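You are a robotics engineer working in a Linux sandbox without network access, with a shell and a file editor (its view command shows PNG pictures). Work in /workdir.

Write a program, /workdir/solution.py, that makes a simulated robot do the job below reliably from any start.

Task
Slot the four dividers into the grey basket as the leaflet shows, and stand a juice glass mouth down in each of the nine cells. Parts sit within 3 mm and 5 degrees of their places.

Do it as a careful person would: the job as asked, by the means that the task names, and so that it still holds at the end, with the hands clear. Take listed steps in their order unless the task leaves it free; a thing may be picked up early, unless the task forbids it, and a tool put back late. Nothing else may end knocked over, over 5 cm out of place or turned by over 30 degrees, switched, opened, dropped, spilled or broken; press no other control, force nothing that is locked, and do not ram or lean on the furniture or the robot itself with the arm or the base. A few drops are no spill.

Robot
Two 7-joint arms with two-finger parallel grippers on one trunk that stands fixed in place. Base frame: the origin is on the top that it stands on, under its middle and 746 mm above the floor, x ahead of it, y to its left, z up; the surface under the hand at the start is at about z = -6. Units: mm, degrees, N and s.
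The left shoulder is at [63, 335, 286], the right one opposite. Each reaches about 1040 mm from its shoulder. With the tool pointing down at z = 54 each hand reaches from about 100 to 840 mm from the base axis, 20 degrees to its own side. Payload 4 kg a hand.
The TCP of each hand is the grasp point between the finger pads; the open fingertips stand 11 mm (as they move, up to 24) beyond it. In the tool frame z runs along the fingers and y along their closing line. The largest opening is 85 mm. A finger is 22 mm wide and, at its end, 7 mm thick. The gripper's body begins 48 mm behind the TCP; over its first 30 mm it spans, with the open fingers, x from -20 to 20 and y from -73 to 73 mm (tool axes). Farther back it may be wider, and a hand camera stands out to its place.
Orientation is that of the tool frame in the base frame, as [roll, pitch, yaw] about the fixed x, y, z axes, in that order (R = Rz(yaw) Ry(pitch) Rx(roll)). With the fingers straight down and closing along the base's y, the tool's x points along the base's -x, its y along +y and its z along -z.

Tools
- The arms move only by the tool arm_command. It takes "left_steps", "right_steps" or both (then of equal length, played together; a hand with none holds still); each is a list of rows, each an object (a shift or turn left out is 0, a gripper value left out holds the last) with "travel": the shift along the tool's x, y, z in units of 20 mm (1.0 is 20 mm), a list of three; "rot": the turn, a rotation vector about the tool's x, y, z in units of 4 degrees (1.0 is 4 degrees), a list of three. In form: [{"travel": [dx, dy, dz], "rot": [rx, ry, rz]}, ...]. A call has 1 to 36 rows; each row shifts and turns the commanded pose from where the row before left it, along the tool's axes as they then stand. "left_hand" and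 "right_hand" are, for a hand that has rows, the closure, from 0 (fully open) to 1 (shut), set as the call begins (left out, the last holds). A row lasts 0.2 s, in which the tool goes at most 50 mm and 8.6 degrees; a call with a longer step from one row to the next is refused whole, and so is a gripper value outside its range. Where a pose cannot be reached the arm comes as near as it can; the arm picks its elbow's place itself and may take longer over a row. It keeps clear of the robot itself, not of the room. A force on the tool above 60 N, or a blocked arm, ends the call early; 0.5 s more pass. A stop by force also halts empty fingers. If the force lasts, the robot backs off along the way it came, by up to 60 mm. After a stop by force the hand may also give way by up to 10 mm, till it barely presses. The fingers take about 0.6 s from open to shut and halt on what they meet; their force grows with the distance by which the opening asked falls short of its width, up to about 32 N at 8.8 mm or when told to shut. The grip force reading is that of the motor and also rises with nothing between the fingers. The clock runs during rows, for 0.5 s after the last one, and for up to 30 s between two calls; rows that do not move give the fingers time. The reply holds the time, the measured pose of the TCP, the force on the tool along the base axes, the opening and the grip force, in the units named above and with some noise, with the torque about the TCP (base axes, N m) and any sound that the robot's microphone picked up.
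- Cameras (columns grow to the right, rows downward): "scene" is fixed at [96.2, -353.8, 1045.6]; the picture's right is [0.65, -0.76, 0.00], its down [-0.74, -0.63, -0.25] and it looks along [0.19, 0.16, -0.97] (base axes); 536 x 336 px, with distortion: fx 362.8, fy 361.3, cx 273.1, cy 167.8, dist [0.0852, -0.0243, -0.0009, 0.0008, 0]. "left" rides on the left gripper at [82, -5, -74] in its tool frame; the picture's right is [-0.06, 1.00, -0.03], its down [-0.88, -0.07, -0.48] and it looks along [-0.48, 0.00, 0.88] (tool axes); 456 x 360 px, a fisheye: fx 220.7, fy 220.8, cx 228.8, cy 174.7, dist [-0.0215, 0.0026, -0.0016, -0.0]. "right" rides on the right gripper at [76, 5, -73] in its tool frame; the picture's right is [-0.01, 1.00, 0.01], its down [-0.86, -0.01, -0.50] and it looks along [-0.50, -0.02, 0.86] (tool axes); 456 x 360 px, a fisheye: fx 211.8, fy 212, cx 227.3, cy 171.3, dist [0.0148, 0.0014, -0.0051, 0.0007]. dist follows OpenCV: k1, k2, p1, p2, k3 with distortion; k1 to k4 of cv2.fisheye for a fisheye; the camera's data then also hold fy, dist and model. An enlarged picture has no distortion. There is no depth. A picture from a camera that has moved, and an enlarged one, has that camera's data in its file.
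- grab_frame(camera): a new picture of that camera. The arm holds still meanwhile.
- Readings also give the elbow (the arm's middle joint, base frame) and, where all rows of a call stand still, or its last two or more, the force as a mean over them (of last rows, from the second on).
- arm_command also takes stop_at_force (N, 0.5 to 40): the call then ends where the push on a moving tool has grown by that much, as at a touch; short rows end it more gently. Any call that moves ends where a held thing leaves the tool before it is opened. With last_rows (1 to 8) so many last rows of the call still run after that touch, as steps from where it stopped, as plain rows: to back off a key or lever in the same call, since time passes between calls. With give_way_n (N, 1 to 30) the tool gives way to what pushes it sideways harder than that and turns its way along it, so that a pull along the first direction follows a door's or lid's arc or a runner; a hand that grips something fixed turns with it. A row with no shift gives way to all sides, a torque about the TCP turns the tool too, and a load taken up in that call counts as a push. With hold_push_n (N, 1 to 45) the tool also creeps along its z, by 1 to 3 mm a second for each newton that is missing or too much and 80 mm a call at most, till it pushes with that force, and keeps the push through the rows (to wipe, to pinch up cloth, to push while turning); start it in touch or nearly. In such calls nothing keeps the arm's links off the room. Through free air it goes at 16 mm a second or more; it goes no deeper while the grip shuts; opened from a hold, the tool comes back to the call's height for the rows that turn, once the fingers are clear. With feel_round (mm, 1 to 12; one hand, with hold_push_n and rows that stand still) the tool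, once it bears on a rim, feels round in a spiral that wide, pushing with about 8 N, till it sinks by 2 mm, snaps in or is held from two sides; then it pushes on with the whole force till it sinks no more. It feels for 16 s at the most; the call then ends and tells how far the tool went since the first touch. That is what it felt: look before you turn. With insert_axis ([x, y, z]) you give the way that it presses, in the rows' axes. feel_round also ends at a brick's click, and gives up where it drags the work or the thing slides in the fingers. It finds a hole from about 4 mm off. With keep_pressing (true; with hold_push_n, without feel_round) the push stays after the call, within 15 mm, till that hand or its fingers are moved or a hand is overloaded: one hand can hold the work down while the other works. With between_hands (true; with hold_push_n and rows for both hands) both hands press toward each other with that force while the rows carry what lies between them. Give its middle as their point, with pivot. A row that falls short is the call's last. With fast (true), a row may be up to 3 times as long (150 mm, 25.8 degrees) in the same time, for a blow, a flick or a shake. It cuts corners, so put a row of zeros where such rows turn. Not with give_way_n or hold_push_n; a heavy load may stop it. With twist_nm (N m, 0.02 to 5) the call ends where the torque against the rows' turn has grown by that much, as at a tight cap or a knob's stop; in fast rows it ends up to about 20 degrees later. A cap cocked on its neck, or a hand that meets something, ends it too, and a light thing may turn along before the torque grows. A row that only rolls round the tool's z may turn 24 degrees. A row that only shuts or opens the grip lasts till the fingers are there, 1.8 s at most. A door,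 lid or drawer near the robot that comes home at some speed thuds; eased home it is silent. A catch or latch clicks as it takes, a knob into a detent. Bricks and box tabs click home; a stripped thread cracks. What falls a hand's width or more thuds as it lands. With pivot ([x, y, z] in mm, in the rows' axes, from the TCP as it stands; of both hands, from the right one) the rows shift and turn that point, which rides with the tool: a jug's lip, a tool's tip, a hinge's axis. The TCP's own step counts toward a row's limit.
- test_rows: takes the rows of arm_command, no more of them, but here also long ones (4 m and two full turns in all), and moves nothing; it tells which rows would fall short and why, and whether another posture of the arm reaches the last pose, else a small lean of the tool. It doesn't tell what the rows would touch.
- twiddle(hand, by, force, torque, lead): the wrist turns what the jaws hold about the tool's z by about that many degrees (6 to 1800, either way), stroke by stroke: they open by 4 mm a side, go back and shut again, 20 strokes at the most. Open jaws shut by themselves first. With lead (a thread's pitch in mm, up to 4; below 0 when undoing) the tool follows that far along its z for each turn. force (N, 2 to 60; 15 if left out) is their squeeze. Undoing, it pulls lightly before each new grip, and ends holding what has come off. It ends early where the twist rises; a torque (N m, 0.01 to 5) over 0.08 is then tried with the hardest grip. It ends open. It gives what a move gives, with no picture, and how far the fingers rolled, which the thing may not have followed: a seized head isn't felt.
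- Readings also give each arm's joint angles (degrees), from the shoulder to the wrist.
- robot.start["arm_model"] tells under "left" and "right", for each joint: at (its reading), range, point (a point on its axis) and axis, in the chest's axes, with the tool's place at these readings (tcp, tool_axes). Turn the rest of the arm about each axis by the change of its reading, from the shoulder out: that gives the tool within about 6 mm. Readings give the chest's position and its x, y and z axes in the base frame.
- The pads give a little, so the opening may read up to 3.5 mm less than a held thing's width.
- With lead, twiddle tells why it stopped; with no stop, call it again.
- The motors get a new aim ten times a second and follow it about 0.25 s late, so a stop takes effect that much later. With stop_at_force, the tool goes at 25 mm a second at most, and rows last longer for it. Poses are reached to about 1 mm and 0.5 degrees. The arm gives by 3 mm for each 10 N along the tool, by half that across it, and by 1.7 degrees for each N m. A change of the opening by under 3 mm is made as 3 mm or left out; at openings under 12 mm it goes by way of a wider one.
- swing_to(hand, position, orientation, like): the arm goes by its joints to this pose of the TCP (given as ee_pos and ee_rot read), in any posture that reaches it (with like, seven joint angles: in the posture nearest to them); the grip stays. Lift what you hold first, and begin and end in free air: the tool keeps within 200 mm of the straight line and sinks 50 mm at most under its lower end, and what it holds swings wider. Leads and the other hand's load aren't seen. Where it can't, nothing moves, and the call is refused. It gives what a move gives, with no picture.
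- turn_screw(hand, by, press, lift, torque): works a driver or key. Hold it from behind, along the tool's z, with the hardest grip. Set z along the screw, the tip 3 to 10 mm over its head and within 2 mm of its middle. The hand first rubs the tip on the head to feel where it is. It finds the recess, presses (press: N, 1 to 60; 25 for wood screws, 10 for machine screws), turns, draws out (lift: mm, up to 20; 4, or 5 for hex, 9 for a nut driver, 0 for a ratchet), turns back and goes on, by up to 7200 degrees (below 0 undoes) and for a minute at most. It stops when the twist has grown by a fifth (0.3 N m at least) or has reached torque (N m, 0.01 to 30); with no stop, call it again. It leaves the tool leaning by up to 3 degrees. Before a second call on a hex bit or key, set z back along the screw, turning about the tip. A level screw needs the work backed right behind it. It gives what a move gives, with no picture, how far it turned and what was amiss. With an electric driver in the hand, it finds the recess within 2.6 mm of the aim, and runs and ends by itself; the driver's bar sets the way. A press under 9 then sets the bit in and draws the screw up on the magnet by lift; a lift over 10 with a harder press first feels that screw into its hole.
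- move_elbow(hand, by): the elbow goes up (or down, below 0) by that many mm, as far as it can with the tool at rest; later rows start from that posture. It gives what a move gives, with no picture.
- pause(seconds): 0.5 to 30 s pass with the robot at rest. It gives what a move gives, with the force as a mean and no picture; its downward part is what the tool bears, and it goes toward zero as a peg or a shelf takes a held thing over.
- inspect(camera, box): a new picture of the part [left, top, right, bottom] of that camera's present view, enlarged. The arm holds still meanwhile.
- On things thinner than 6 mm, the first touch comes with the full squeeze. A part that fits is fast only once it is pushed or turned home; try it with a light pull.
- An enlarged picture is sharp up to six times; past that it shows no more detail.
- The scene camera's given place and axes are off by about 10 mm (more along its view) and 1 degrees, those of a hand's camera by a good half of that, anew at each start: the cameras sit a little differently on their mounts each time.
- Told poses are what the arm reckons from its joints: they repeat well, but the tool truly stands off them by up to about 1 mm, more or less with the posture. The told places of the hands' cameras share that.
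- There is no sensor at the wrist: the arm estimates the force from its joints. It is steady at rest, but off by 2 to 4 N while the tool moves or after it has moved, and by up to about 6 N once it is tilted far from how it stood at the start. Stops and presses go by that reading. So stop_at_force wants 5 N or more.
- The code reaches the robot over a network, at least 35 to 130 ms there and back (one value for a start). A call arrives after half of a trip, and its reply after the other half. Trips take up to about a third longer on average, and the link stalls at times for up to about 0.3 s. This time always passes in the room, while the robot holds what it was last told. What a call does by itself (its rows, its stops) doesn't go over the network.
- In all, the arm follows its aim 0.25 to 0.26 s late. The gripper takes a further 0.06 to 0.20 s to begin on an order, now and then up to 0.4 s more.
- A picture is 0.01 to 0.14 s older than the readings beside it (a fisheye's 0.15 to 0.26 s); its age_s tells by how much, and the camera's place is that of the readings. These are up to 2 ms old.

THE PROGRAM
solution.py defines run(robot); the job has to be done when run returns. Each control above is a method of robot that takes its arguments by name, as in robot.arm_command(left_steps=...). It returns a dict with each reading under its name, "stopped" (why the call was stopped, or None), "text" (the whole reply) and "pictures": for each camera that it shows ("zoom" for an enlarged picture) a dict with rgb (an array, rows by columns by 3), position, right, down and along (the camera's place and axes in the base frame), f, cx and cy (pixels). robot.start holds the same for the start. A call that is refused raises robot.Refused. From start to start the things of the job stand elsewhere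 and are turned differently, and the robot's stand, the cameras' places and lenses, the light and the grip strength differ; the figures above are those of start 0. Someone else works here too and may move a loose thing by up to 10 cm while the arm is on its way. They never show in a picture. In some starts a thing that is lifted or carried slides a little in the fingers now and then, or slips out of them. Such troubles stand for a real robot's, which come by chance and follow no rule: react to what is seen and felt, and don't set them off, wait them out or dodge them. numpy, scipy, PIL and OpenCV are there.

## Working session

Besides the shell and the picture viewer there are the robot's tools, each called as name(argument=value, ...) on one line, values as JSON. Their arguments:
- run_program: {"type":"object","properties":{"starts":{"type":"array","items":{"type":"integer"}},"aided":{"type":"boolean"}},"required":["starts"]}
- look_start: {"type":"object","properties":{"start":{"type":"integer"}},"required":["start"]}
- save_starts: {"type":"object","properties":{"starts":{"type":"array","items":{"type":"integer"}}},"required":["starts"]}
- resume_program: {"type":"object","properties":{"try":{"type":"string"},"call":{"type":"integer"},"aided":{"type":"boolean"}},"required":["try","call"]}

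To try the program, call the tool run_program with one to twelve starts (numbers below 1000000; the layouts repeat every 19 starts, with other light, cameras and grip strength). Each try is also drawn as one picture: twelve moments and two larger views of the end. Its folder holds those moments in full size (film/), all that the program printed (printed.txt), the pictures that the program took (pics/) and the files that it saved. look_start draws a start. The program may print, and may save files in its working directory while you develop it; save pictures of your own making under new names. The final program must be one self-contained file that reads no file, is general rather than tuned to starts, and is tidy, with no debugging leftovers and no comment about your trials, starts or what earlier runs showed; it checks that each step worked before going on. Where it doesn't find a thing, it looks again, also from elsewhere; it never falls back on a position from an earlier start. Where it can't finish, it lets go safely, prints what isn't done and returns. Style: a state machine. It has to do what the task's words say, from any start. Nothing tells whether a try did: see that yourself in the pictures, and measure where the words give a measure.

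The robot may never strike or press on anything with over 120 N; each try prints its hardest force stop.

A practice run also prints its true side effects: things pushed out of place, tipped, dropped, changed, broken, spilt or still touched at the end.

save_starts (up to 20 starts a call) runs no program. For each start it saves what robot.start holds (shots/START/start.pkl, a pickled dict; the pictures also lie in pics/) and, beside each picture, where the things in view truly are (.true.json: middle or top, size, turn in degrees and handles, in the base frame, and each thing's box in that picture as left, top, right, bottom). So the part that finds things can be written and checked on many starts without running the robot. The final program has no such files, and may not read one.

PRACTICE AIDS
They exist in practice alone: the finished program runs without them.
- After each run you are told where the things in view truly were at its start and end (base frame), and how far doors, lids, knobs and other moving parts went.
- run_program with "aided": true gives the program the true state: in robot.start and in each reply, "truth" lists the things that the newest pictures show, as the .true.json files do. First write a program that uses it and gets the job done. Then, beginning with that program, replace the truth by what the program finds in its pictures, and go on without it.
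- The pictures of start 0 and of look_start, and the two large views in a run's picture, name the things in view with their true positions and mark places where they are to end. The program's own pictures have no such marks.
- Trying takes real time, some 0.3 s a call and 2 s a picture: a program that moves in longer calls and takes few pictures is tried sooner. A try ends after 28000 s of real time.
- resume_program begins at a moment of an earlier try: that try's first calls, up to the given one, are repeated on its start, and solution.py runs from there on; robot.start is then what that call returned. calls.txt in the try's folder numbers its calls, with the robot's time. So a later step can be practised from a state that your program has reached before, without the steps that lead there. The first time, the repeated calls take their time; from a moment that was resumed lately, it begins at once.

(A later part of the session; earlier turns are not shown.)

```bash
cd /workdir && cat parts/40_see.py
```

```text
# ---------------------------------------------------------------- pictures

FIELD_OF_VIEW = 60       # half angle within which a fisheye's picture is usable
PROFILE_STEP = 0.25      # dots between the samples across an outline
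FINEST = 0.4             # mm: the shapes of the kit are known no better
SEAT_PLAY = np.array([10, 10, 10, 1, 1, 1])   # of a camera on its bracket: shifts and turns


class Camera:
    """A hand camera, with what was learnt of its seat on the hand and of its colour casts."""

    def __init__(self, arm):
        self.arm = arm
        self.seat = np.zeros(6)
        self.casts = {}

    def look(self, *details):
        """The whole view, and an enlarged one for each set of places in `details` that it shows."""
        robot, side = self.arm.robot, self.arm.side
        self.arm.glide(self.arm.aim)
        views = [View(self, robot.grab_frame(camera=side)["pictures"][side])]
        for places in details:
            pixels = np.clip(views[0].project(places), 0, views[0].open.shape[::-1])
            if np.ptp(pixels, axis=0).min() > 20:
                box = [int(edge) for edge in (*pixels.min(0), *pixels.max(0))]
                views.append(View(self, robot.inspect(camera=side, box=box)["pictures"]["zoom"]))
        return views

    def move_over(self, place, twists, leans):
        """Take the camera to a place, with the hand twisted outward and leant by any of the given angles."""
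        tools = [pointing_down(place, 180 + self.arm.outward * twist, lean) for twist in twists for lean in leans]
        self.arm.reach([tool.shifted(-tool.R @ CAMERA_PLACE) for tool in tools],
                       extra=[abs(lean - leans[0]) for _ in twists for lean in leans])


class View:
    """One picture of a hand camera, as layers: its shade, and warm against cold colour as warmth and tint."""

    def __init__(self, camera, picture):
        axes = np.transpose([picture["right"], picture["down"], picture["along"]])
        self.camera, self.tool = camera, camera.arm.pose
        self.told = Pose(np.array(picture["position"], float), Rotation.from_matrix(axes).as_matrix())
        self.focal = np.array([picture["f"], picture.get("fy", picture["f"])])
        self.centre = np.array([picture["cx"], picture["cy"]]) - 0.25
        self.fisheye = picture.get("model") == "fisheye"
        self.lens = [*picture["dist"][3::-1], 1.0] if self.fisheye else None
        colours = cv2.GaussianBlur(np.float32(picture["rgb"]), (0, 0), 0.6) + 12
        self.open = self.unhidden(camera.arm, colours.shape[1::-1])
        self.shade = colours.mean(2)
        warm, cold = colours @ np.float32([2 / 3, 1 / 3, 0]), colours[..., 2]
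        if self.fisheye not in camera.casts:
            camera.casts[self.fisheye] = np.median((warm / cold)[self.open])
        cold = cold * camera.casts[self.fisheye]
        self.warmth, self.tint = np.log(warm / cold), warm - cold

    def grain(self):
        """Per pixel, the cosine and sine of twice the direction across edges, damped where there is only noise."""
        dy, dx = np.gradient([self.shade, self.tint], axis=(1, 2))
        xx, yy, xy = (cv2.GaussianBlur(a.sum(0), (0, 0), 0.9) for a in (dx * dx, dy * dy, dx * dy))
        return np.array([xx - yy, 2 * xy]) / (xx + yy + 2 * np.percentile((xx + yy)[self.open], 30) + 0.1)

    @property
    def pose(self):
        return self.told.nudged(self.camera.seat)

    def project(self, points, pose=None):
        local = (pose or self.pose).inverse() @ points
        angle = np.minimum(np.arctan2(length(local[..., :2]), local[..., 2]), 1.3)
        radius = angle * np.polyval(self.lens, angle ** 2) if self.fisheye else np.tan(angle)
        return self.centre + self.focal * unit(local[..., :2]) * radius[..., None]

    def unhidden(self, arm, size):
        """The pixels that show neither this hand nor the other arm."""
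        flat = (np.indices(size).T - self.centre) / self.focal
        radius = length(flat)[..., None]
        angle = radius / np.polyval(self.lens, np.minimum(radius, 1.2) ** 2) if self.fisheye else np.arctan(radius)
        rays = np.concatenate([unit(flat) * np.sin(angle), np.cos(angle)], 2)
        hidden = np.degrees(angle[..., 0]) > FIELD_OF_VIEW
        eye = self.tool.inverse() @ self.pose
        tool_rays = rays @ eye.R.T
        for x in (-13, -4, 5, 15):
            _, y, z = np.moveaxis(eye.p + tool_rays * (x - eye.p[0]) / np.minimum(tool_rays[..., :1], -1e-3), 2, 0)
            beside, behind = abs(y) - arm.width / 2, fingertip(arm.width) + 3 - z
            inner = -2.5 - arm.width / WIDE_OPEN * np.maximum(behind - 45, 0)
            outer = 12 + 2.5 * np.maximum(behind - 26, 0)
            hidden |= (behind > 0) & (beside > inner) & (beside < outer) | (z < -49)
        centres, radii, _ = arm.other.balls(arm.other.joints[None])
        for centre, radius in zip(self.pose.inverse() @ centres[0], radii + 10):
            hidden |= rays @ centre > np.sqrt(max(centre @ centre - radius ** 2, 0))
        return ~hidden

    def sample(self, layer, pixels):
        """A layer's values at the pixels; zero outside the picture."""
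        return ndimage.map_coordinates(np.float32(layer), [pixels[..., 1], pixels[..., 0]], order=1)

    def contrast(self, layer, pixels):
        """The slope of a layer along profiles, as a share of the brightness about there."""
        brightness = ndimage.maximum_filter1d(self.sample(self.shade, pixels), int(12 / PROFILE_STEP))
        return slope(self.sample(layer, pixels)) / (brightness + 10)

    def shows(self, pixels):
        return self.sample(self.open, pixels) > 0.99


# ---------------------------------------------------------------- the kit

def saturate(strength, half):
    strength = np.maximum(strength, 0)
    return strength / (strength + half)


def slope(profiles):
    return np.gradient(ndimage.gaussian_filter1d(profiles, 0.5 / PROFILE_STEP), PROFILE_STEP, axis=1)


def hold(kind, lean, depth, back=0.0):
    """The tool's pose in a thing's frame, with the fingers reaching `depth` down, `back` from its middle."""
    tips = pointing_down([lean * depth / 90 - back, 0, FINGER_WIDTH / 2 * np.sin(np.radians(lean)) - depth], 0, lean)
    return tips.shifted(-fingertip(kind.width) * tips.R[:, 2])


class Kind(ABC):
    """The shape and looks of a kind of thing. Its frame lies in the middle of its top, with z up."""
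    name: str
    half: float       # of its length
    height: float
    faint: float      # the weakest edge that counts

    @abstractmethod
    def details(self, pose):
        """The sets of places that are worth enlarging, that on the camera's side first."""

    @abstractmethod
    def outline(self, eye):
        """Points of the outline as seen from `eye`, the directions along it, and those out of the thing."""

    @abstractmethod
    def likeness(self, trace, pixels):
        """How much each sample of profiles that run outward looks like the outline."""

    @abstractmethod
    def gap(self, points):
        """How far points in the thing's frame are beside or above it."""

    def edges(self, view, pixels):
        """How strong an edge of this kind is at each sample of profiles that run outward."""
        return np.hypot(view.contrast(view.shade, pixels), view.contrast(view.tint, pixels))


class Part(Kind):
    """A kind of thing that goes into the basket."""
    width: float          # between the fingers
    widths: tuple         # the least and the most that the grip may read when it holds one
    opening: float        # of the fingers as they go round it
    holds: list           # the ways to grip it, each with its awkwardness
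    turns: tuple          # about z, that leave it alike
    balls: np.ndarray     # that cover it
    snags: tuple          # the heights over its seat at which it may catch
    loose_span: tuple     # the shifts and turns within which it is looked for on the tray ...
    seated_span: tuple    # ... and in its slot
    leeway: tuple         # how far it may sit off its place, along x, y and z


class Basket(Kind):
    name = "basket"
    faint = 0.02

    def __init__(self, scale):
        self.scale, self.half, self.height, self.wall = scale, 100 * scale, 54 * scale, 5 * scale

    def details(self, pose):
        return [corners(pose, self.half + 10)]

    def outline(self, eye):
        outward = np.repeat([heading(yaw) for yaw in (0, 90, 180, 270)], 30, 0)
        along = np.cross(UP, outward)
        points = self.half * (outward + along * np.tile(np.linspace(-0.92, 0.92, 30), 4)[:, None])
        from_outside = ((eye - points) * outward).sum(1, keepdims=True) > -self.wall
        return points - self.wall * outward * from_outside, along, outward

    def likeness(self, trace, pixels):
        """The rim shows as two edges, a wall's thickness apart, with none beyond them. The far one is its outline."""
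        view = trace.view
        wall = unit(pixels[:, -1:] - pixels[:, :1]) * (self.wall * trace.px_per_mm)[:, None, None]
        from_outside = (abs(trace.points).max(1) < self.half - 1)[:, None, None]
        pixels = pixels + from_outside * wall
        inner, outer, beyond = (view.contrast(view.shade, pixels + k * wall) for k in (-1, 0, 1))
        outer = abs(outer) + np.maximum(view.contrast(view.tint, pixels), 0)
        return 0.6 * saturate(inner, 0.03) + 0.4 * (saturate(outer, 0.03) - saturate(abs(beyond), 0.03))

    def gap(self, points):
        return np.maximum(abs(points[..., :2]).max(-1) - self.half, points[..., 2])


class Divider(Part):
    """A plate along x. Its colour sets in at the first of `warmths` and is certain at the second."""
    faint = 0.025
    widths = (1.6, 7)
    opening = 22
    turns = (0, 180)
    loose_span = (10, 6, 4, 0, 0, 3)
    seated_span = (1.5, 6, 5, 0, 0, 3)
    leeway = (np.inf, 2.8, 4.5)

    def __init__(self, name, scale, warmths, notched_below):
        self.name, self.warmths = name, warmths
        self.half, self.width, self.height = 94 * scale, 2.8 * scale, 48 * scale
        self.chamfer = 0 if notched_below else 2 * scale
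        self.snags = (self.height, self.height / 2) if notched_below else (self.height,)
        self.balls = scale * np.array([[x, 0, -24, 26] for x in (-75, -25, 25, 75)])
        self.holds = [(abs(lean - 12) / 2, hold(self, lean, 24)) for lean in (0, 12, 24, 33, 42)]
        self.holds += [(19 + lean / 2, hold(self, lean, 24, 63 * scale)) for lean in (24, 33, 42)]

    def details(self, pose):
        return [corners(pose @ level([x, 0, 0]), 22, self.height) for x in (self.half - 8, 8 - self.half)]

    def colour(self, warmth):
        return np.clip((warmth - self.warmths[0]) / (self.warmths[1] - self.warmths[0]), 0, 1)

    def outline(self, eye):
        halves, axes, pieces = np.array([self.half, self.width / 2, self.height / 2]), np.eye(3), []
        for along, count in enumerate((24, 8, 6)):
            across = np.delete(axes, along, 0)
            for signs in itertools.product((-1, 1), repeat=2):
                faces = across * np.array(signs)[:, None]
                middle = faces.sum(0) * (halves - self.chamfer * UP * (along == 1)) - UP * halves
                if np.prod(faces @ (eye - middle)) < 0:
                    spread = np.linspace(-1, 1, count + 2)[1:-1, None] * axes[along] * (halves - 0.5)
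                    pieces.append(np.broadcast_arrays(middle + spread, axes[along], faces.sum(0)))
        return np.concatenate(pieces, 1)

    def edges(self, view, pixels):
        colour = self.colour(view.sample(view.warmth, pixels))
        ends = ndimage.morphological_gradient(colour, (1, int(4 / PROFILE_STEP) + 1))
        return -np.sign(self.warmths[1]) * view.contrast(view.tint, pixels) * ends

    def likeness(self, trace, pixels):
        return saturate(self.edges(trace.view, pixels), 0.06)

    def gap(self, points):
        return np.maximum((abs(points[..., :2]) - [self.half, self.width / 2]).max(-1), points[..., 2])


class Glass(Part):
    """A tapered glass that stands on its mouth."""
    name = "juice glass"
    faint = 0.01
    turns = tuple(np.arange(0, 360, 22.5))
    snags = ()
    loose_span = (7, 7, 5, 0, 0, 0)
    seated_span = (6, 6, 3, 0, 0, 0)
    leeway = (1.9, 1.9, np.inf)

    def __init__(self, scale):
        self.top, self.half, self.height = 21 * scale, 26 * scale, 79 * scale
        self.taper = (self.half - self.top) / self.height
        self.width = 45 * scale
        self.opening, self.widths = self.width + 13, (self.width - 7, self.width + 5)
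        self.balls = scale * np.array([[0, 0, -20, 27], [0, 0, -55, 27]])
        self.holds = [(0.6 * lean, hold(self, lean, 32 * scale - 7)) for lean in (0, 12, 24, 34)]

    def details(self, pose):
        return [corners(pose, self.half + 10, self.height)]

    def outline(self, eye):
        toward = np.arctan2(eye[1], eye[0])
        facing = np.arccos(np.clip((self.top - self.taper * eye[2]) / max(length(eye[:2]), 1e-6), -1, 1))
        around = np.linspace(-np.pi, np.pi, 40, endpoint=False) + np.pi / 40
        near = abs(around) < facing
        base, mouth = around[near != (eye[2] > 0)], around[near == (eye[2] > -self.height)]
        flank = np.linspace(0, self.height, int(min(30 * length(eye[:2]) / length(eye), 14) * np.sin(facing)) + 2)[1:-1]
        around = toward + np.concatenate([base, mouth, np.repeat([-facing, facing], len(flank))])
        depths = np.concatenate([np.zeros(len(base)), np.full(len(mouth), self.height), flank, flank])[:, None]
        outward = np.column_stack([np.cos(around), np.sin(around), 0 * around])
        ends = np.select([depths == 0, depths == self.height], [1, -1]) * UP
        along = np.where(ends.any(1, keepdims=True), np.cross(UP, outward), UP - self.taper * outward)
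        return outward * (self.top + self.taper * depths) - UP * depths, along, outward + ends

    def likeness(self, trace, pixels):
        """Glass is faint, so what counts is that an edge runs the right way."""
        view = trace.view
        x, y = unit(pixels[:, -1:] - pixels[:, :1]).transpose(2, 0, 1)
        edges = self.edges(view, pixels)
        crest = edges / (ndimage.maximum_filter1d(edges, int(5 / PROFILE_STEP)) + 1e-6)
        cosine, sine = (view.sample(layer, pixels) for layer in view.grain)
        return crest * (cosine * (x * x - y * y) + sine * 2 * x * y)

    def gap(self, points):
        return np.maximum(length(points[..., :2]) - self.top + self.taper * points[..., 2], points[..., 2])


class FallenGlass(Glass):
    """A glass that lies on its side, with its frame's x pointing down."""
    turns = (0,)
    loose_span = (5, 7, 7, 6, 5, 0)

    def __init__(self, scale):
        super().__init__(scale)
        across = {lean: pointing_down([0, 0, -22 * scale], 0, lean) for lean in (58, 66, 74, 82)}
        self.holds = [(abs(lean - 66), tool.nudged([0, 0, 11 - fingertip(self.width), 0, 0, 0]))
                      for lean, tool in across.items()]

    @staticmethod
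    def lying(base, yaw):
        return level(base, yaw).nudged([0, 0, 0, 0, 90, 0])


# ---------------------------------------------------------------- matching outlines

class Trace:
    """The part of a thing's outline that one view shows, with profiles across it.

    Offsets from the outline count in dots: pixels, or in a close view as many as make up `FINEST` mm.
    """

    def __init__(self, kind, pose, view):
        self.kind, self.view, eye = kind, view, view.pose
        points, along, outward = kind.outline(pose.inverse() @ eye.p)
        pixels, ahead, beyond = view.project(pose @ np.array([points, points + along, points + outward]), eye)
        normals = unit(ahead - pixels) @ [[0, -1], [1, 0]]
        growth = ((beyond - pixels) * normals).sum(1)
        shown = view.shows(pixels)
        self.share = shown.mean()
        self.dot = max(1.0, FINEST * view.focal[0] / length(pose.p - eye.p))
        self.points, self.pixels, self.px_per_mm = points[shown], pixels[shown], abs(growth[shown])
        self.normals = (normals * np.sign(growth)[:, None])[shown]

    def profiles(self, reach):
        offsets = self.dot * np.arange(-reach, reach + PROFILE_STEP / 2, PROFILE_STEP)
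        return self.pixels[:, None] + self.normals[:, None] * offsets[:, None]

    def offsets(self, places, eye=None):
        """How far outward the outline's points show when they are at these places."""
        return ((self.view.project(places, eye) - self.pixels) * self.normals).sum(-1) / self.dot

    def nearest_edges(self, reach):
        """Per point, the offset of the strongest edge within reach; NaN where there is none."""
        strength = self.kind.edges(self.view, self.profiles(reach + 1))[:, 4:-4]
        best = np.clip(strength.argmax(1), 1, strength.shape[1] - 2)
        before, peak, after = (strength[np.arange(len(best)), best + k] for k in (-1, 0, 1))
        fine = best + (after - before) / np.maximum(4 * peak - 2 * before - 2 * after, 1e-9)
        found = (peak > self.kind.faint) & (peak >= np.maximum(before, after))
        return np.where(found, fine * PROFILE_STEP - reach, np.nan)


@dataclass(frozen=True)
class Thing:
    """A thing as it was seen: how well its outline fits (0 to 1), and how many outlines' worth was in view."""
    kind: Kind
    pose: Pose
    fit: float = 0.0
    shown: float = 0.0

    def gap(self, points):
        return self.kind.gap(self.pose.inverse() @ points)


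def scan(kind, pose, views, span, near=None):
    """The best of a grid of poses within `span` (shifts and turns in the thing's frame) of `pose`.

    The pictures are read along profiles through the outline at `near`, if that is given.
    """
    traces = [trace for trace in (Trace(kind, near or pose, view) for view in views) if len(trace.points)]
    if not traces:
        return Thing(kind, pose)
    moves = np.diag(span)[np.flatnonzero(span)]
    moved = [pose, *(pose.nudged(move / 10) for move in moves)]
    offsets = np.hstack([trace.offsets(np.array([m @ trace.points for m in moved])) for trace in traces])
    effects = 10 * (offsets[1:] - offsets[0])
    reach = np.ceil((abs(offsets[0]) + abs(effects).sum(0)).max()) + 2
    likeness = np.vstack([kind.likeness(trace, trace.profiles(reach)) for trace in traces])
    counts = np.ceil(abs(effects).max(1) / 0.8)
    coarseness = max(1, (np.prod(2 * counts + 1) / 1e5) ** (1 / len(moves)))
    counts = np.ceil(counts / coarseness)
    likeness = ndimage.maximum_filter1d(likeness, 2 * int((0.8 * coarseness - 0.5) / PROFILE_STEP) + 1)
    grid = np.stack(np.meshgrid(*(np.arange(-n, n + 1) / n for n in counts)), -1).reshape(-1, len(moves))
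    scores = -0.005 * (grid ** 2).sum(1)
    for batch in np.array_split(np.arange(len(grid)), len(grid) // 1000 + 1):
        columns = np.rint((offsets[0] + grid[batch] @ effects + reach) / PROFILE_STEP).astype(int)
        scores[batch] += likeness[np.arange(len(likeness)), columns].mean(1)
    return Thing(kind, pose.nudged(grid[scores.argmax()] @ moves), scores.max(), sum(trace.share for trace in traces))


def match(kind, pose, views, span):
    """Fit a thing's outline to the views, within about `span` of `pose`."""
    span = np.array(span, float)
    moves = np.diag(span / 4)[np.flatnonzero(span)]
    pose = scan(kind, pose, views, span, near=scan(kind, pose, views, span).pose).pose
    pose = scan(kind, pose, views, span / 4).pose
    traces = [trace for trace in (Trace(kind, pose, view) for view in views) if len(trace.points)]
    if not traces:
        return Thing(kind, pose)
    edges = np.concatenate([trace.nearest_edges(2) for trace in traces])
    eyes = [trace.view.pose for trace in traces]

    def misses(x):
        moved = pose.nudged(x @ moves)
        offsets = np.concatenate([trace.offsets(moved @ trace.points, eye) for trace, eye in zip(traces, eyes)])
        return np.concatenate([x / 4, (offsets - edges)[np.isfinite(edges)]])

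    best = least_squares(misses, np.zeros(len(moves)), bounds=(-1, 1), loss="cauchy", f_scale=0.5, xtol=1e-3, ftol=1e-4)
    fit = (abs(best.fun[len(moves):]) < 1).sum() / len(edges)
    return Thing(kind, pose.nudged(best.x @ moves), fit, sum(trace.share for trace in traces))
```

```bash
cd /workdir && cat parts/45_find.py
```

```text
# ---------------------------------------------------------------- searching the bench

WORK_DEPTH = 540         # the basket stands wholly before this x, where the hands work under the shelves


def bench_grid(step, z):
    x, y = np.meshgrid(np.arange(60, 660, step), np.arange(-750, 750, step), indexing="ij")
    return np.stack([x, y, np.full(x.shape, z)], -1)


def chart(views, grids, layer):
    """The mean of a picture layer over the views that show each place of the grids."""
    total, shown = 0, 0
    for view in views:
        pixels = view.project(np.array(grids))
        total += view.sample(layer(view) * view.open, pixels).sum(0)
        shown += view.sample(view.open, pixels).sum(0)
    return total / np.maximum(shown, len(grids))


def footprints(kind, values, grid, yaws, border):
    """Poses, best first, at which the values are high within a thing's footprint and low in a border round it."""
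    step = grid[1, 0, 0] - grid[0, 0, 0]
    count = int((1.42 * kind.half + border[1]) / step)
    patch = np.moveaxis(np.mgrid[-count:count + 1, -count:count + 1, -1:0], 0, -1)[:, :, 0] * step
    scores = []
    for yaw in yaws:
        gap = kind.gap(patch @ turn(UP, yaw))
        inside, around = gap < step / 2, (gap > border[0]) & (gap < border[1])
        weights = np.float32(inside / inside.sum() - around / around.sum())
        scores.append(cv2.filter2D(np.float32(values), -1, weights, borderType=cv2.BORDER_CONSTANT))
    scores = np.array(scores)
    peaks = np.argwhere((scores > 0.15) & (scores == ndimage.maximum_filter(scores, 9, mode="wrap")))
    return [level(grid[i, j], yaws[k]) for k, i, j in peaks[np.argsort(-scores[tuple(peaks.T)])]]


def latticework(view):
    """How much each pixel looks like a part of something grey and dark that is full of small holes."""
    darkest, lightest = ndimage.minimum_filter(view.shade, 5), ndimage.maximum_filter(view.shade, 5)
    dark, busy = 1 - darkest / np.percentile(view.shade[view.open], 60), 0.92 - darkest / lightest
    return np.clip(3 * dark, 0, 1) * np.clip(8 * busy, 0, 1) * (abs(ndimage.uniform_filter(view.warmth, 7)) < 0.3)


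def spot_basket(views, kind, z):
    """The basket is the one large square of latticework. Its frame's x points away from the robot."""
    grid = bench_grid(5, z)
    lattice = chart(views, [grid], latticework) * (grid[..., 0] < WORK_DEPTH)
    found = footprints(kind, lattice, grid, range(-45, 45, 3), (5, 25))
    if not found:
        raise Trouble("the basket is not in view")
    return found[0]


def relocate(kind, pose, views, height_span):
    """The basket wherever it stands, with its frame turned as little as may be from `pose`."""
    rough = spot_basket(views, kind, pose.p[2])
    return match(kind, level(rough.p, pose.yaw + wrap(rough.yaw - pose.yaw, 90)), views, (16, 16, height_span, 0, 0, 7))


def calibrate(shots, guess):
    """Find the cameras' seats from their shots of the basket, each a whole and an enlarged view; gives the basket."""
    cameras = list(dict.fromkeys(views[0].camera for views in shots))
    kind = Basket(1.0)
    x = np.concatenate([guess.p, [guess.yaw, kind.half], *(camera.seat for camera in cameras)])
    starts = [relocate(kind, guess, views[:1], 36).pose for views in shots]
    for tolerance in (4.0, 1.5, 1.0):
        traces = [Trace(kind, match(kind, match(kind, start, views[-1:], [6, 6, 10, 0, 0, 2]).pose, views[-1:],
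                                    [1, 1, 2, 1.5, 1.5, 0.5]).pose, views[-1]) for start, views in zip(starts, shots)]
        edges = np.concatenate([trace.nearest_edges(2) for trace in traces])

        def misses(x):
            seats = dict(zip(cameras, x[5:].reshape(-1, 6)))
            offsets = [trace.offsets(level(x[:3], x[3]) @ (trace.points * x[4] / trace.kind.half),
                                     trace.view.told.nudged(seats[trace.view.camera])) for trace in traces]
            return np.concatenate([(np.concatenate(offsets) - edges)[np.isfinite(edges)],
                                   *(seat / SEAT_PLAY for seat in seats.values())])

        best = least_squares(misses, x, loss="cauchy", f_scale=tolerance, x_scale="jac")
        x = best.x
        for camera, seat in zip(cameras, x[5:].reshape(-1, 6)):
            camera.seat = seat
        kind, starts = Basket(x[4] / 100), [level(x[:3], x[3])] * len(shots)
    return Thing(kind, starts[0], (abs(best.fun[:5 - len(x)]) < 2).sum() / len(edges), len(shots))


def spot_trays(views, z):
    """The middles of the two largest patches of warm colour."""
    grid = bench_grid(10, z)
    beige = chart(views, [grid], lambda view: np.clip(12 * view.warmth - 0.4, 0, 1))
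    beige = ndimage.gaussian_filter(beige, 9, mode="constant")
    peaks = np.argwhere((beige > 0.1) & (beige == ndimage.maximum_filter(beige, 25)))
    return [grid[i, j] for i, j in peaks[np.argsort(-beige[tuple(peaks.T)])][:2]]


def find_dividers(views, kind, z):
    """Upright dividers, with their tops at height z, show their colour all the way up in every view."""
    grid = bench_grid(2.5, z)
    colour = chart(views, [grid - depth * kind.height * UP for depth in (0.1, 0.35, 0.65, 0.85)],
                   lambda view: ndimage.maximum_filter(kind.colour(view.warmth), 3))
    found = []
    for pose in footprints(kind, colour ** 3, grid, range(0, 180, 2), (7, 15))[:60]:
        if all(thing.gap(pose.p) > 12 for thing in found):
            found.append(match(kind, pose, views, [25, 5, 0, 0, 0, 3]))
    return [thing for thing in found if thing.fit > 0.5 and thing.shown > 1.2]


def find_glasses(views, kind, z):
    """Glasses, with their bases at height z, show the same outline in every view."""
    grid = bench_grid(16, z).reshape(-1, 3)
    shown = np.transpose([view.shows(view.project(grid - kind.height / 2 * UP)) for view in views])
    candidates = [scan(kind, level(place), list(itertools.compress(views, seen)), [9, 9, 0, 0, 0, 0])
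                  for place, seen in zip(grid, shown) if seen.sum() > 1]
    found = []
    for thing in sorted(candidates, key=lambda thing: -thing.fit):
        if thing.fit > 0.15 and thing.shown > 1 and all(other.gap(thing.pose.p) > kind.half for other in found):
            closer = scan(kind, thing.pose, views, [4, 4, 3, 0, 0, 0])
            fitted = match(kind, closer.pose, views, [2, 2, 0, 0, 0, 0])
            if closer.fit * fitted.fit > 0.22 and fitted.shown > 1:
                found.append(replace(fitted, fit=closer.fit * fitted.fit))
    return found


def find_fallen_glass(shots, kind, z):
    """The likeliest glass that lies with its axis at about height z, if any: sought in whole views, then enlarged."""
    whole, enlarged = [shot[0] for shot in shots], [view for shot in shots for view in shot[1:]]
    grid = bench_grid(24, z).reshape(-1, 3)
    shown = sum(view.shows(view.project(grid)) for view in whole + enlarged) > len(whole)
    candidates = [scan(kind, kind.lying(place, yaw), whole, [0, 14, 14, 15, 0, 0])
                  for place in grid[shown] for yaw in range(0, 360, 30)]
    candidates.sort(key=lambda thing: -thing.fit * thing.shown ** 0.5)
    fitted = [match(kind, thing.pose, enlarged, kind.loose_span) for thing in candidates[:12]]
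    DBG.append((candidates[:12],fitted))
    return sorted((thing for thing in fitted if thing.fit > 0.6 and thing.shown > 1), key=lambda thing: thing.fit)[-1:]
```

```bash
cd /workdir && cat parts/50_job.py
```

```text
# ---------------------------------------------------------------- the job

CELL_PITCH = 63.5        # at the kit's nominal size
TRAY_FLOOR = 4           # above the bench
HOVER = 65               # how far over a thing's place the hand stands to look at it
JAMMED = 13              # a part that bears higher than this over its seat has not gone in
MOST_TROUBLES = 16
IN_HAND_TRUST = np.array([0.4, 0, 1])   # in a picture of a held part: toward the camera, between the fingers, upward


class State(Enum):
    SURVEY = auto()
    CALIBRATE = auto()
    CHOOSE = auto()
    SEARCH = auto()
    APPROACH = auto()
    CONFIRM = auto()
    GRASP = auto()
    CARRY = auto()
    ALIGN = auto()
    INSERT = auto()
    VERIFY = auto()
    INSPECT = auto()
    RECOVER = auto()
    RETIRE = auto()
    DONE = auto()


@dataclass(eq=False)
class Slot:
    """Where one part belongs, in the basket's frame."""
    name: str
    kind: Part
    pose: Pose
    tries: int = 0
    filled: bool = False


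def leaflet(scale):
    """The slots in the leaflet's order: blue dividers from side to side, yellow ones across them, then the rows."""
    blue = Divider("long divider", scale, warmths=(-0.1, -0.4), notched_below=False)
    yellow = Divider("cross divider", scale, warmths=(0.33, 0.6), notched_below=True)
    glass, pitch = Glass(scale), CELL_PITCH * scale
    return [Slot("far long divider", blue, level([pitch / 2, 0, 0], 90)),
            Slot("near long divider", blue, level([-pitch / 2, 0, 0], 90)),
            Slot("right cross divider", yellow, level([0, -pitch / 2, 0])),
            Slot("left cross divider", yellow, level([0, pitch / 2, 0])),
            *(Slot(f"{row} {column} glass", glass, level([i * pitch, j * pitch, glass.height - blue.height]))
              for i, row in ((1, "far"), (0, "middle"), (-1, "near"))
              for j, column in ((-1, "right"), (0, "centre"), (1, "left")))]


class Job:
    """The state machine. Each state is a method that gives the next state, or raises Trouble."""

    def __init__(self, robot):
        self.robot, self.room = robot, Room()
        self.arms = left, right = Arm(robot, "left", self.room), Arm(robot, "right", self.room)
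        left.other, right.other = right, left
        self.cameras = {arm: Camera(arm) for arm in self.arms}
        self.troubles = 0
        self.basket = None
        self.slots = []
        self.loose = []          # the parts that were seen outside their slots
        self.unsearched = []     # places to look for more, the likeliest first
        self.bearings = itertools.cycle((135, 45, 120, 60, 150, 30))
        self.inspection_due = False
        self.arm = left          # the arm at work, ...
        self.slot = None         # ... the slot that it is filling, ...
        self.part = None         # ... the part for that, where it stood, turned to face the hand's camera, ...
        self.hold = None         # ... the tool's pose in that part's frame, ...
        self.seat = None         # ... and that frame's place in the basket's

    def run(self):
        state = State.SURVEY
        while state is not State.DONE:
            try:
                state = getattr(self, state.name.lower())()
            except (Trouble, self.robot.Refused) as trouble:
                print(f"{state.name.lower()}: {trouble}")
                self.troubles += 1
                if state is State.RETIRE:
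                    break
                state = State.RECOVER if self.troubles < MOST_TROUBLES else State.RETIRE
        missing = [slot.name for slot in self.slots if not slot.filled] if self.slots else ["all parts"]
        print("Not done: " + ", ".join(missing) if missing else "Done: all dividers and glasses are in their places.")

    # What the states share.

    @property
    def bench(self):
        """The height of the bench top."""
        return self.basket.pose.p[2] - self.basket.kind.height

    @property
    def carry_height(self):
        return self.bench + 160 + 0.7 * self.slot.kind.height

    @property
    def hover(self):
        """A leaning hand stands higher over a divider, to see the far end past its own palm."""
        lean = np.degrees(np.arcsin(self.hold.R[2, 0]))
        return HOVER + (2.2 * max(lean - 15, 0) if isinstance(self.slot.kind, Divider) else 0)

    def in_basket(self, place, margin=0):
        return self.basket.gap(place * [1, 1, 0]) < margin

    def overlook(self, place, height, details):
        """Shots of a place on the bench from two sides above it."""
        shots, camera = [], self.cameras[self.arm]
        aside = 65 * heading(self.basket.pose.yaw + next(self.bearings))
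        for side in (aside, -aside):
            self.arm.rise()
            camera.move_over([*place[:2], self.bench + height] + side, range(-30, 300, 15), (20, 30, 10))
            shots.append(camera.look(*details))
        return shots

    def study(self, *details):
        """Enlarged views from the working hand's camera."""
        return self.cameras[self.arm].look(*details)[1:]

    def crowding(self, tools, things):
        """Per tool pose, a cost for how near the open fingers come to the things."""
        points = np.array([tool @ finger_points(self.slot.kind.opening) for tool in tools])
        gaps = np.min([np.full(len(tools), 10.0), *(thing.gap(points).min(1) for thing in things)], 0)
        return 3 * (10 - gaps) + 150 * (gaps < 2)

    def neighbours(self):
        """The parts in the basket that stand as high as the one for the present slot."""
        return [Thing(slot.kind, self.basket.pose @ slot.pose) for slot in self.slots
                if slot.filled and slot.kind is self.slot.kind]

    def seats(self):
        """The ways round in which the part may sit in its slot."""
        return [self.slot.pose @ level([0, 0, 0], yaw) for yaw in self.slot.kind.turns]

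    def plans(self, arm, part):
        """Ways for an arm to take a part to the slot, as (cost, arm, the part's frame, hold, posture over it)."""
        frames = [part.pose @ level([0, 0, 0], yaw) for yaw in part.kind.turns]
        around = [self.basket, *self.neighbours(), *self.loose]
        trespass = length((part.pose.p - arm.other.kinematics.shoulder)[:2]) < 300
        for awkwardness, hold in part.kind.holds:
            grasps = [frame @ hold for frame in frames]
            releases = [self.basket.pose @ seat @ hold for seat in self.seats()]
            costs, postures = arm.options(grasps, self.carry_height)
            end_costs, ends = arm.options(releases, self.carry_height)
            end_costs += self.crowding(releases, self.neighbours())[:, None]
            costs += (end_costs.ravel() + arm.effort(postures[:, :, None], ends.reshape(-1, 7))).min(2)
            costs += 0.3 * arm.effort(postures, arm.joints) + self.crowding(grasps, around)[:, None]
            costs += awkwardness + 20 * (arm is not self.arm) + 60 * trespass
            costs, postures = costs.reshape(-1, len(SWIVELS)), postures.reshape(-1, len(SWIVELS), 7)
            for k, (row, choices) in enumerate(zip(costs, postures)):
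                if np.isfinite(row.min()):
                    yield row.min(), arm, frames[k // 2], hold, choices[row.argmin()]

    def holding(self):
        return len(self.arm.load) > 0 and self.arm.width > 1.5

    def check_hold(self):
        if not self.slot.kind.widths[0] < self.arm.width < self.slot.kind.widths[1]:
            raise Trouble(f"the fingers do not hold the {self.slot.kind.name}")

    def let_go(self):
        """Open just wide enough to come clear of the part, draw back, and open fully."""
        self.arm.grip(max(self.slot.kind.opening - 2, self.arm.width))
        self.arm.load, self.part = NO_LOAD, None
        self.arm.glide(self.arm.aim.raised(np.clip(self.carry_height - self.arm.aim.p[2], 0, self.hover)), step=15)
        self.arm.grip(WIDE_OPEN)

    def put_back(self):
        """Stand the held part where it was taken from."""
        grasp = self.part.pose @ self.hold
        self.arm.rise(step=10)
        self.arm.reach([grasp], self.carry_height)
        self.arm.glide(grasp.raised(-8), step=4, touch=8)
        self.let_go()

    def track_basket(self, views):
        """The basket as the views show it; it counts as shifted only where that fits clearly better."""
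        kind, pose = self.basket.kind, self.basket.pose
        return max((match(kind, pose, views, span) for span in ((2, 2, 1.5, 0, 0, 0.4), (7, 7, 1.5, 0, 0, 3))),
                   key=lambda seen: seen.fit - 0.03 * length(seen.pose.p - pose.p))

    def see_basket(self, views):
        basket = self.track_basket(views)
        if basket.fit < 0.35:
            raise Trouble("the basket is not where it was")
        self.basket = basket

    def judge(self, slot, views):
        """The part in a slot, seated or perched, or None. If it is seen, note whether it sits well."""
        kind, place = slot.kind, self.basket.pose @ slot.pose
        seated = match(kind, place, views, kind.seated_span)
        perched = match(kind, place.raised(22), views, (8, 5, 26, 0, 14, 0))
        seen = perched if perched.fit > seated.fit + 0.17 else seated
        if seen.fit < 0.45:
            return None
        miss = length((place.inverse() @ seen.pose.p) / kind.leeway)
        slot.filled = place.angle_to(seen.pose) < 2 and miss < min(0.9 + 0.1 * slot.tries, 1.3)
        return seen

    # The states.

    def survey(self):
        """Find the basket roughly."""
        views = []
        for arm in sorted(self.arms, key=lambda arm: arm.outward * arm.pose.p[1]):
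            place = [235, arm.outward * (110 + 70 * (self.troubles % 4)), 300]
            arm.reach([pointing_down(place, 180 + arm.outward * twist) for twist in (0, 15, 45)], extra=[0, 0, 30])
            views += self.cameras[arm].look()
        kind = Basket(1.0)
        self.basket = Thing(kind, spot_basket(views, kind, kind.height / 2).raised(kind.height / 2))
        self.room.middle = self.basket.pose.p
        return State.CALIBRATE

    def calibrate(self):
        """Measure the basket, and how the cameras sit on the hands, from many sides."""
        shots, guess = [], self.basket.pose
        for arm in self.arms:
            for twist, lean, height in ((0, 0, 230), (0, 35, 300), (90, 35, 230), (90, 5, 180), (180, 15, 210)):
                place = guess.p + height * UP + (35 - 2.2 * lean) * heading(180 + arm.outward * twist)
                try:
                    self.cameras[arm].move_over(place, (twist, twist + 15, twist - 15), (lean,))
                except Trouble:
                    continue
                shots.append(self.cameras[arm].look(corners(guess, 125 if shots else 140)))
                if len(shots) == 1:
                    guess = spot_basket(shots[0][:1], self.basket.kind, guess.p[2])
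            if sum(views[0].camera.arm is arm for views in shots) < 3:
                raise Trouble(f"the {arm.side} camera gets too few views of the basket")
        self.arm = self.arms[-1]
        self.basket = calibrate(shots, guess)
        if self.basket.fit < 0.6 or abs(self.basket.kind.scale - 1) > 0.15:
            raise Trouble("the views of the basket disagree")
        self.slots = leaflet(self.basket.kind.scale)
        trays = spot_trays([views[0] for views in shots], self.bench)
        self.unsearched = 2 * sorted(trays, key=lambda place: -place[1] * self.arm.outward)
        self.unsearched += [np.array([x, self.basket.pose.p[1] + y, self.bench])
                            for y in (300, -300, 150, -150, 420, -420) for x in (400, 220)]
        return State.CHOOSE

    def choose(self):
        """Take up the first slot that is still empty."""
        if self.inspection_due:
            return State.INSPECT
        self.slot = next((slot for slot in self.slots if not slot.filled), None)
        if self.slot is None:
            return State.RETIRE
        if any(thing.kind is self.slot.kind for thing in self.loose):
            return State.APPROACH
        return State.SEARCH if self.unsearched else State.RETIRE

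    def search(self):
        """Look for loose parts at the next likely place."""
        place = self.unsearched.pop(0)
        self.arm = self.arms[0] if place[1] > 0 else self.arms[1]
        quarters = [corners(level([place[0] + x, place[1] + y, self.bench + 45]), 98)
                    for x in (-92, 92) for y in (-92, 92)]
        views = [view for shot in self.overlook(place, 320, quarters) for view in shot[1:]]
        found = []
        for kind in dict.fromkeys(slot.kind for slot in self.slots if not slot.filled):
            finder = find_glasses if isinstance(kind, Glass) else find_dividers
            found += finder(views, kind, self.bench + TRAY_FLOOR + kind.height)
        found = [thing for thing in found if not self.in_basket(thing.pose.p)]
        self.loose = found + [old for old in self.loose if all(length(old.pose.p - new.pose.p) > 25 for new in found)]
        return State.CHOOSE

    def approach(self):
        """Take the better arm over a loose part, in a posture from which it can also reach the slot."""
        part = max((thing for thing in self.loose if thing.kind is self.slot.kind),
                   key=lambda thing: (self.in_basket(thing.pose.p), thing.pose.p[0]))
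        self.loose = [thing for thing in self.loose if thing is not part]
        self.arm.rise()
        plans = list(self.plans(self.arm, part))
        if all(plan[0] > 45 for plan in plans):
            plans += self.plans(self.arm.other, part)
        self.unsearched.insert(0, part.pose.p)
        for _, self.arm, frame, self.hold, posture in sorted(plans, key=lambda plan: plan[0])[:8]:
            grasp = frame @ self.hold
            if self.arm.travel(posture, grasp.raised(self.carry_height - grasp.p[2])) and self.arm.can_glide(grasp):
                self.part = replace(part, pose=frame)
                del self.unsearched[0]
                return State.CONFIRM
        raise Trouble(f"no arm finds a way to the {part.kind.name}")

    def confirm(self):
        """See from close by that the part is still there, and exactly where."""
        kind, frame = self.part.kind, self.part.pose
        self.arm.glide((frame @ self.hold).raised(self.hover), opening=WIDE_OPEN)
        seen = match(kind, frame, self.study(*kind.details(frame)), kind.loose_span)
        if seen.fit < 0.5:
            raise Trouble(f"the {kind.name} is not where it was")
        self.part = seen
        return State.GRASP

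    def grasp(self):
        """Narrow the fingers just above the part, see that they are over it, and close them round it."""
        kind, grasp = self.part.kind, self.part.pose @ self.hold
        self.arm.glide(grasp.raised(33), opening=kind.opening)
        if match(kind, self.part.pose, self.cameras[self.arm].look(), (2, 2, 0, 0, 0, 0)).fit < 0.3:
            raise Trouble(f"the {kind.name} is not under the fingers")
        if self.arm.glide(grasp, step=5, touch=10):
            raise Trouble(f"the fingers met something beside the {kind.name}")
        shortfall = (self.arm.pose.p - grasp.p) @ self.part.pose.R
        self.hold = self.hold.shifted(shortfall * [1, 0, 1])
        self.arm.grip(0)
        self.check_hold()
        self.arm.load = np.column_stack([self.hold.inverse() @ kind.balls[:, :3], kind.balls[:, 3]])
        return State.CARRY

    def carry(self):
        """Lift the part clear, and take it over its slot."""
        self.arm.glide(self.arm.aim.raised(25), step=8)
        self.arm.glide(self.arm.aim.raised(self.carry_height - self.arm.aim.p[2]))
        self.check_hold()
        seats = self.seats()
        releases = [self.basket.pose @ seat @ self.hold for seat in seats]
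        self.seat = seats[self.arm.reach(releases, self.carry_height, self.crowding(releases, self.neighbours()))]
        self.check_hold()
        return State.ALIGN

    def align(self):
        """See the basket, and how the part sits in the fingers, from right above the slot."""
        kind = self.slot.kind
        self.arm.glide((self.basket.pose @ self.seat @ self.hold).raised(self.basket.kind.height + 25))
        held = self.arm.pose @ self.hold.inverse()
        views = self.study(*self.basket.kind.details(self.basket.pose), kind.details(held)[0])
        self.see_basket(views)
        self.check_hold()
        seen = match(kind, held.raised(-7), views, (1.5, 2, 12, 0, 0, 0))
        if seen.fit > 0.5:
            self.hold = self.hold.shifted(-(held.inverse() @ seen.pose.p) * IN_HAND_TRUST)
        return State.INSERT

    def insert(self):
        """Lower the part till it bears. A divider has little play, and is jiggled past the rim and the notches."""
        release = self.basket.pose @ self.seat @ self.hold
        self.slot.tries += 1
        self.arm.glide(release.raised(self.basket.kind.height + 20))
        for snag in self.slot.kind.snags:
            jiggle = [release.shifted(swing * heading(release.yaw) + (snag + height) * UP)
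                      for height, swing in zip(np.arange(6, -7, -0.75), itertools.cycle((2.2, -2.2)))]
            self.arm.glide(release.raised(snag + 7), *jiggle, release.raised(snag - 7), step=2.3, touch=15)
        self.arm.glide(release.raised(-10), step=2.5, touch=8)
        self.check_hold()
        if self.arm.pose.p[2] - release.p[2] > JAMMED:
            raise Trouble(f"the {self.slot.name} does not go in")
        self.let_go()
        return State.VERIFY

    def verify(self):
        """See that the part sits in its slot. In doubt, and after the last of a kind, an inspection follows."""
        slot, self.inspection_due = self.slot, True
        place = self.basket.pose @ self.seat
        views = self.study(*self.basket.kind.details(self.basket.pose), *slot.kind.details(place))
        self.see_basket(views)
        self.judge(slot, views[1:])
        self.inspection_due = not slot.filled or all(other.filled for other in self.slots if other.kind is slot.kind)
        return State.CHOOSE

    def inspect(self):
        """Look over the basket and the latest kind of parts in it. A part seen off its place counts as loose."""
        contents = corners(self.basket.pose.raised(30), self.basket.kind.half + 8, 30)
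        shots = self.overlook(self.basket.pose.p, 295, [contents])
        whole, views = [shot[0] for shot in shots], [shot[-1] for shot in shots]
        if self.track_basket(views).fit < 0.55:
            found = relocate(self.basket.kind, self.basket.pose, whole, 0)
            if found.fit > 0.6 and length(found.pose.p - self.basket.pose.p) > 7:
                self.basket = found
                raise Trouble("the basket has been moved")
        self.see_basket(views)
        for view in views:
            view.told = self.basket.pose @ self.track_basket([view]).pose.inverse() @ view.told
        self.loose = [thing for thing in self.loose if not self.in_basket(thing.pose.p)]
        for slot in self.slots:
            if slot.kind is self.slot.kind and slot.tries:
                seen = self.judge(slot, views)
                if seen and not slot.filled:
                    self.loose.append(seen)
        self.inspection_due = False
        return State.CHOOSE

    def recover(self):
        """Empty the hand, and see anew how things stand where it went wrong."""
        if not self.slots:
            return State.SURVEY
        if self.part is None:
            return State.CHOOSE
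        self.inspection_due |= self.in_basket(self.arm.pose.p, 40)
        if self.holding():
            self.put_back()
        else:
            self.let_go()
        self.unsearched.insert(0, self.arm.pose.p)
        return State.SEARCH

    def retire(self):
        """Set down what the hand still holds, and take both arms aside."""
        if self.holding():
            try:
                self.put_back()
            except Trouble:
                self.arm.glide(self.arm.aim.raised(self.bench - self.arm.aim.p[2]), step=4, touch=8)
        if self.part is not None:
            self.let_go()
        for arm in (self.arm, self.arm.other):
            arm.park()
        return State.DONE


def run(robot):
    Job(robot).run()
```

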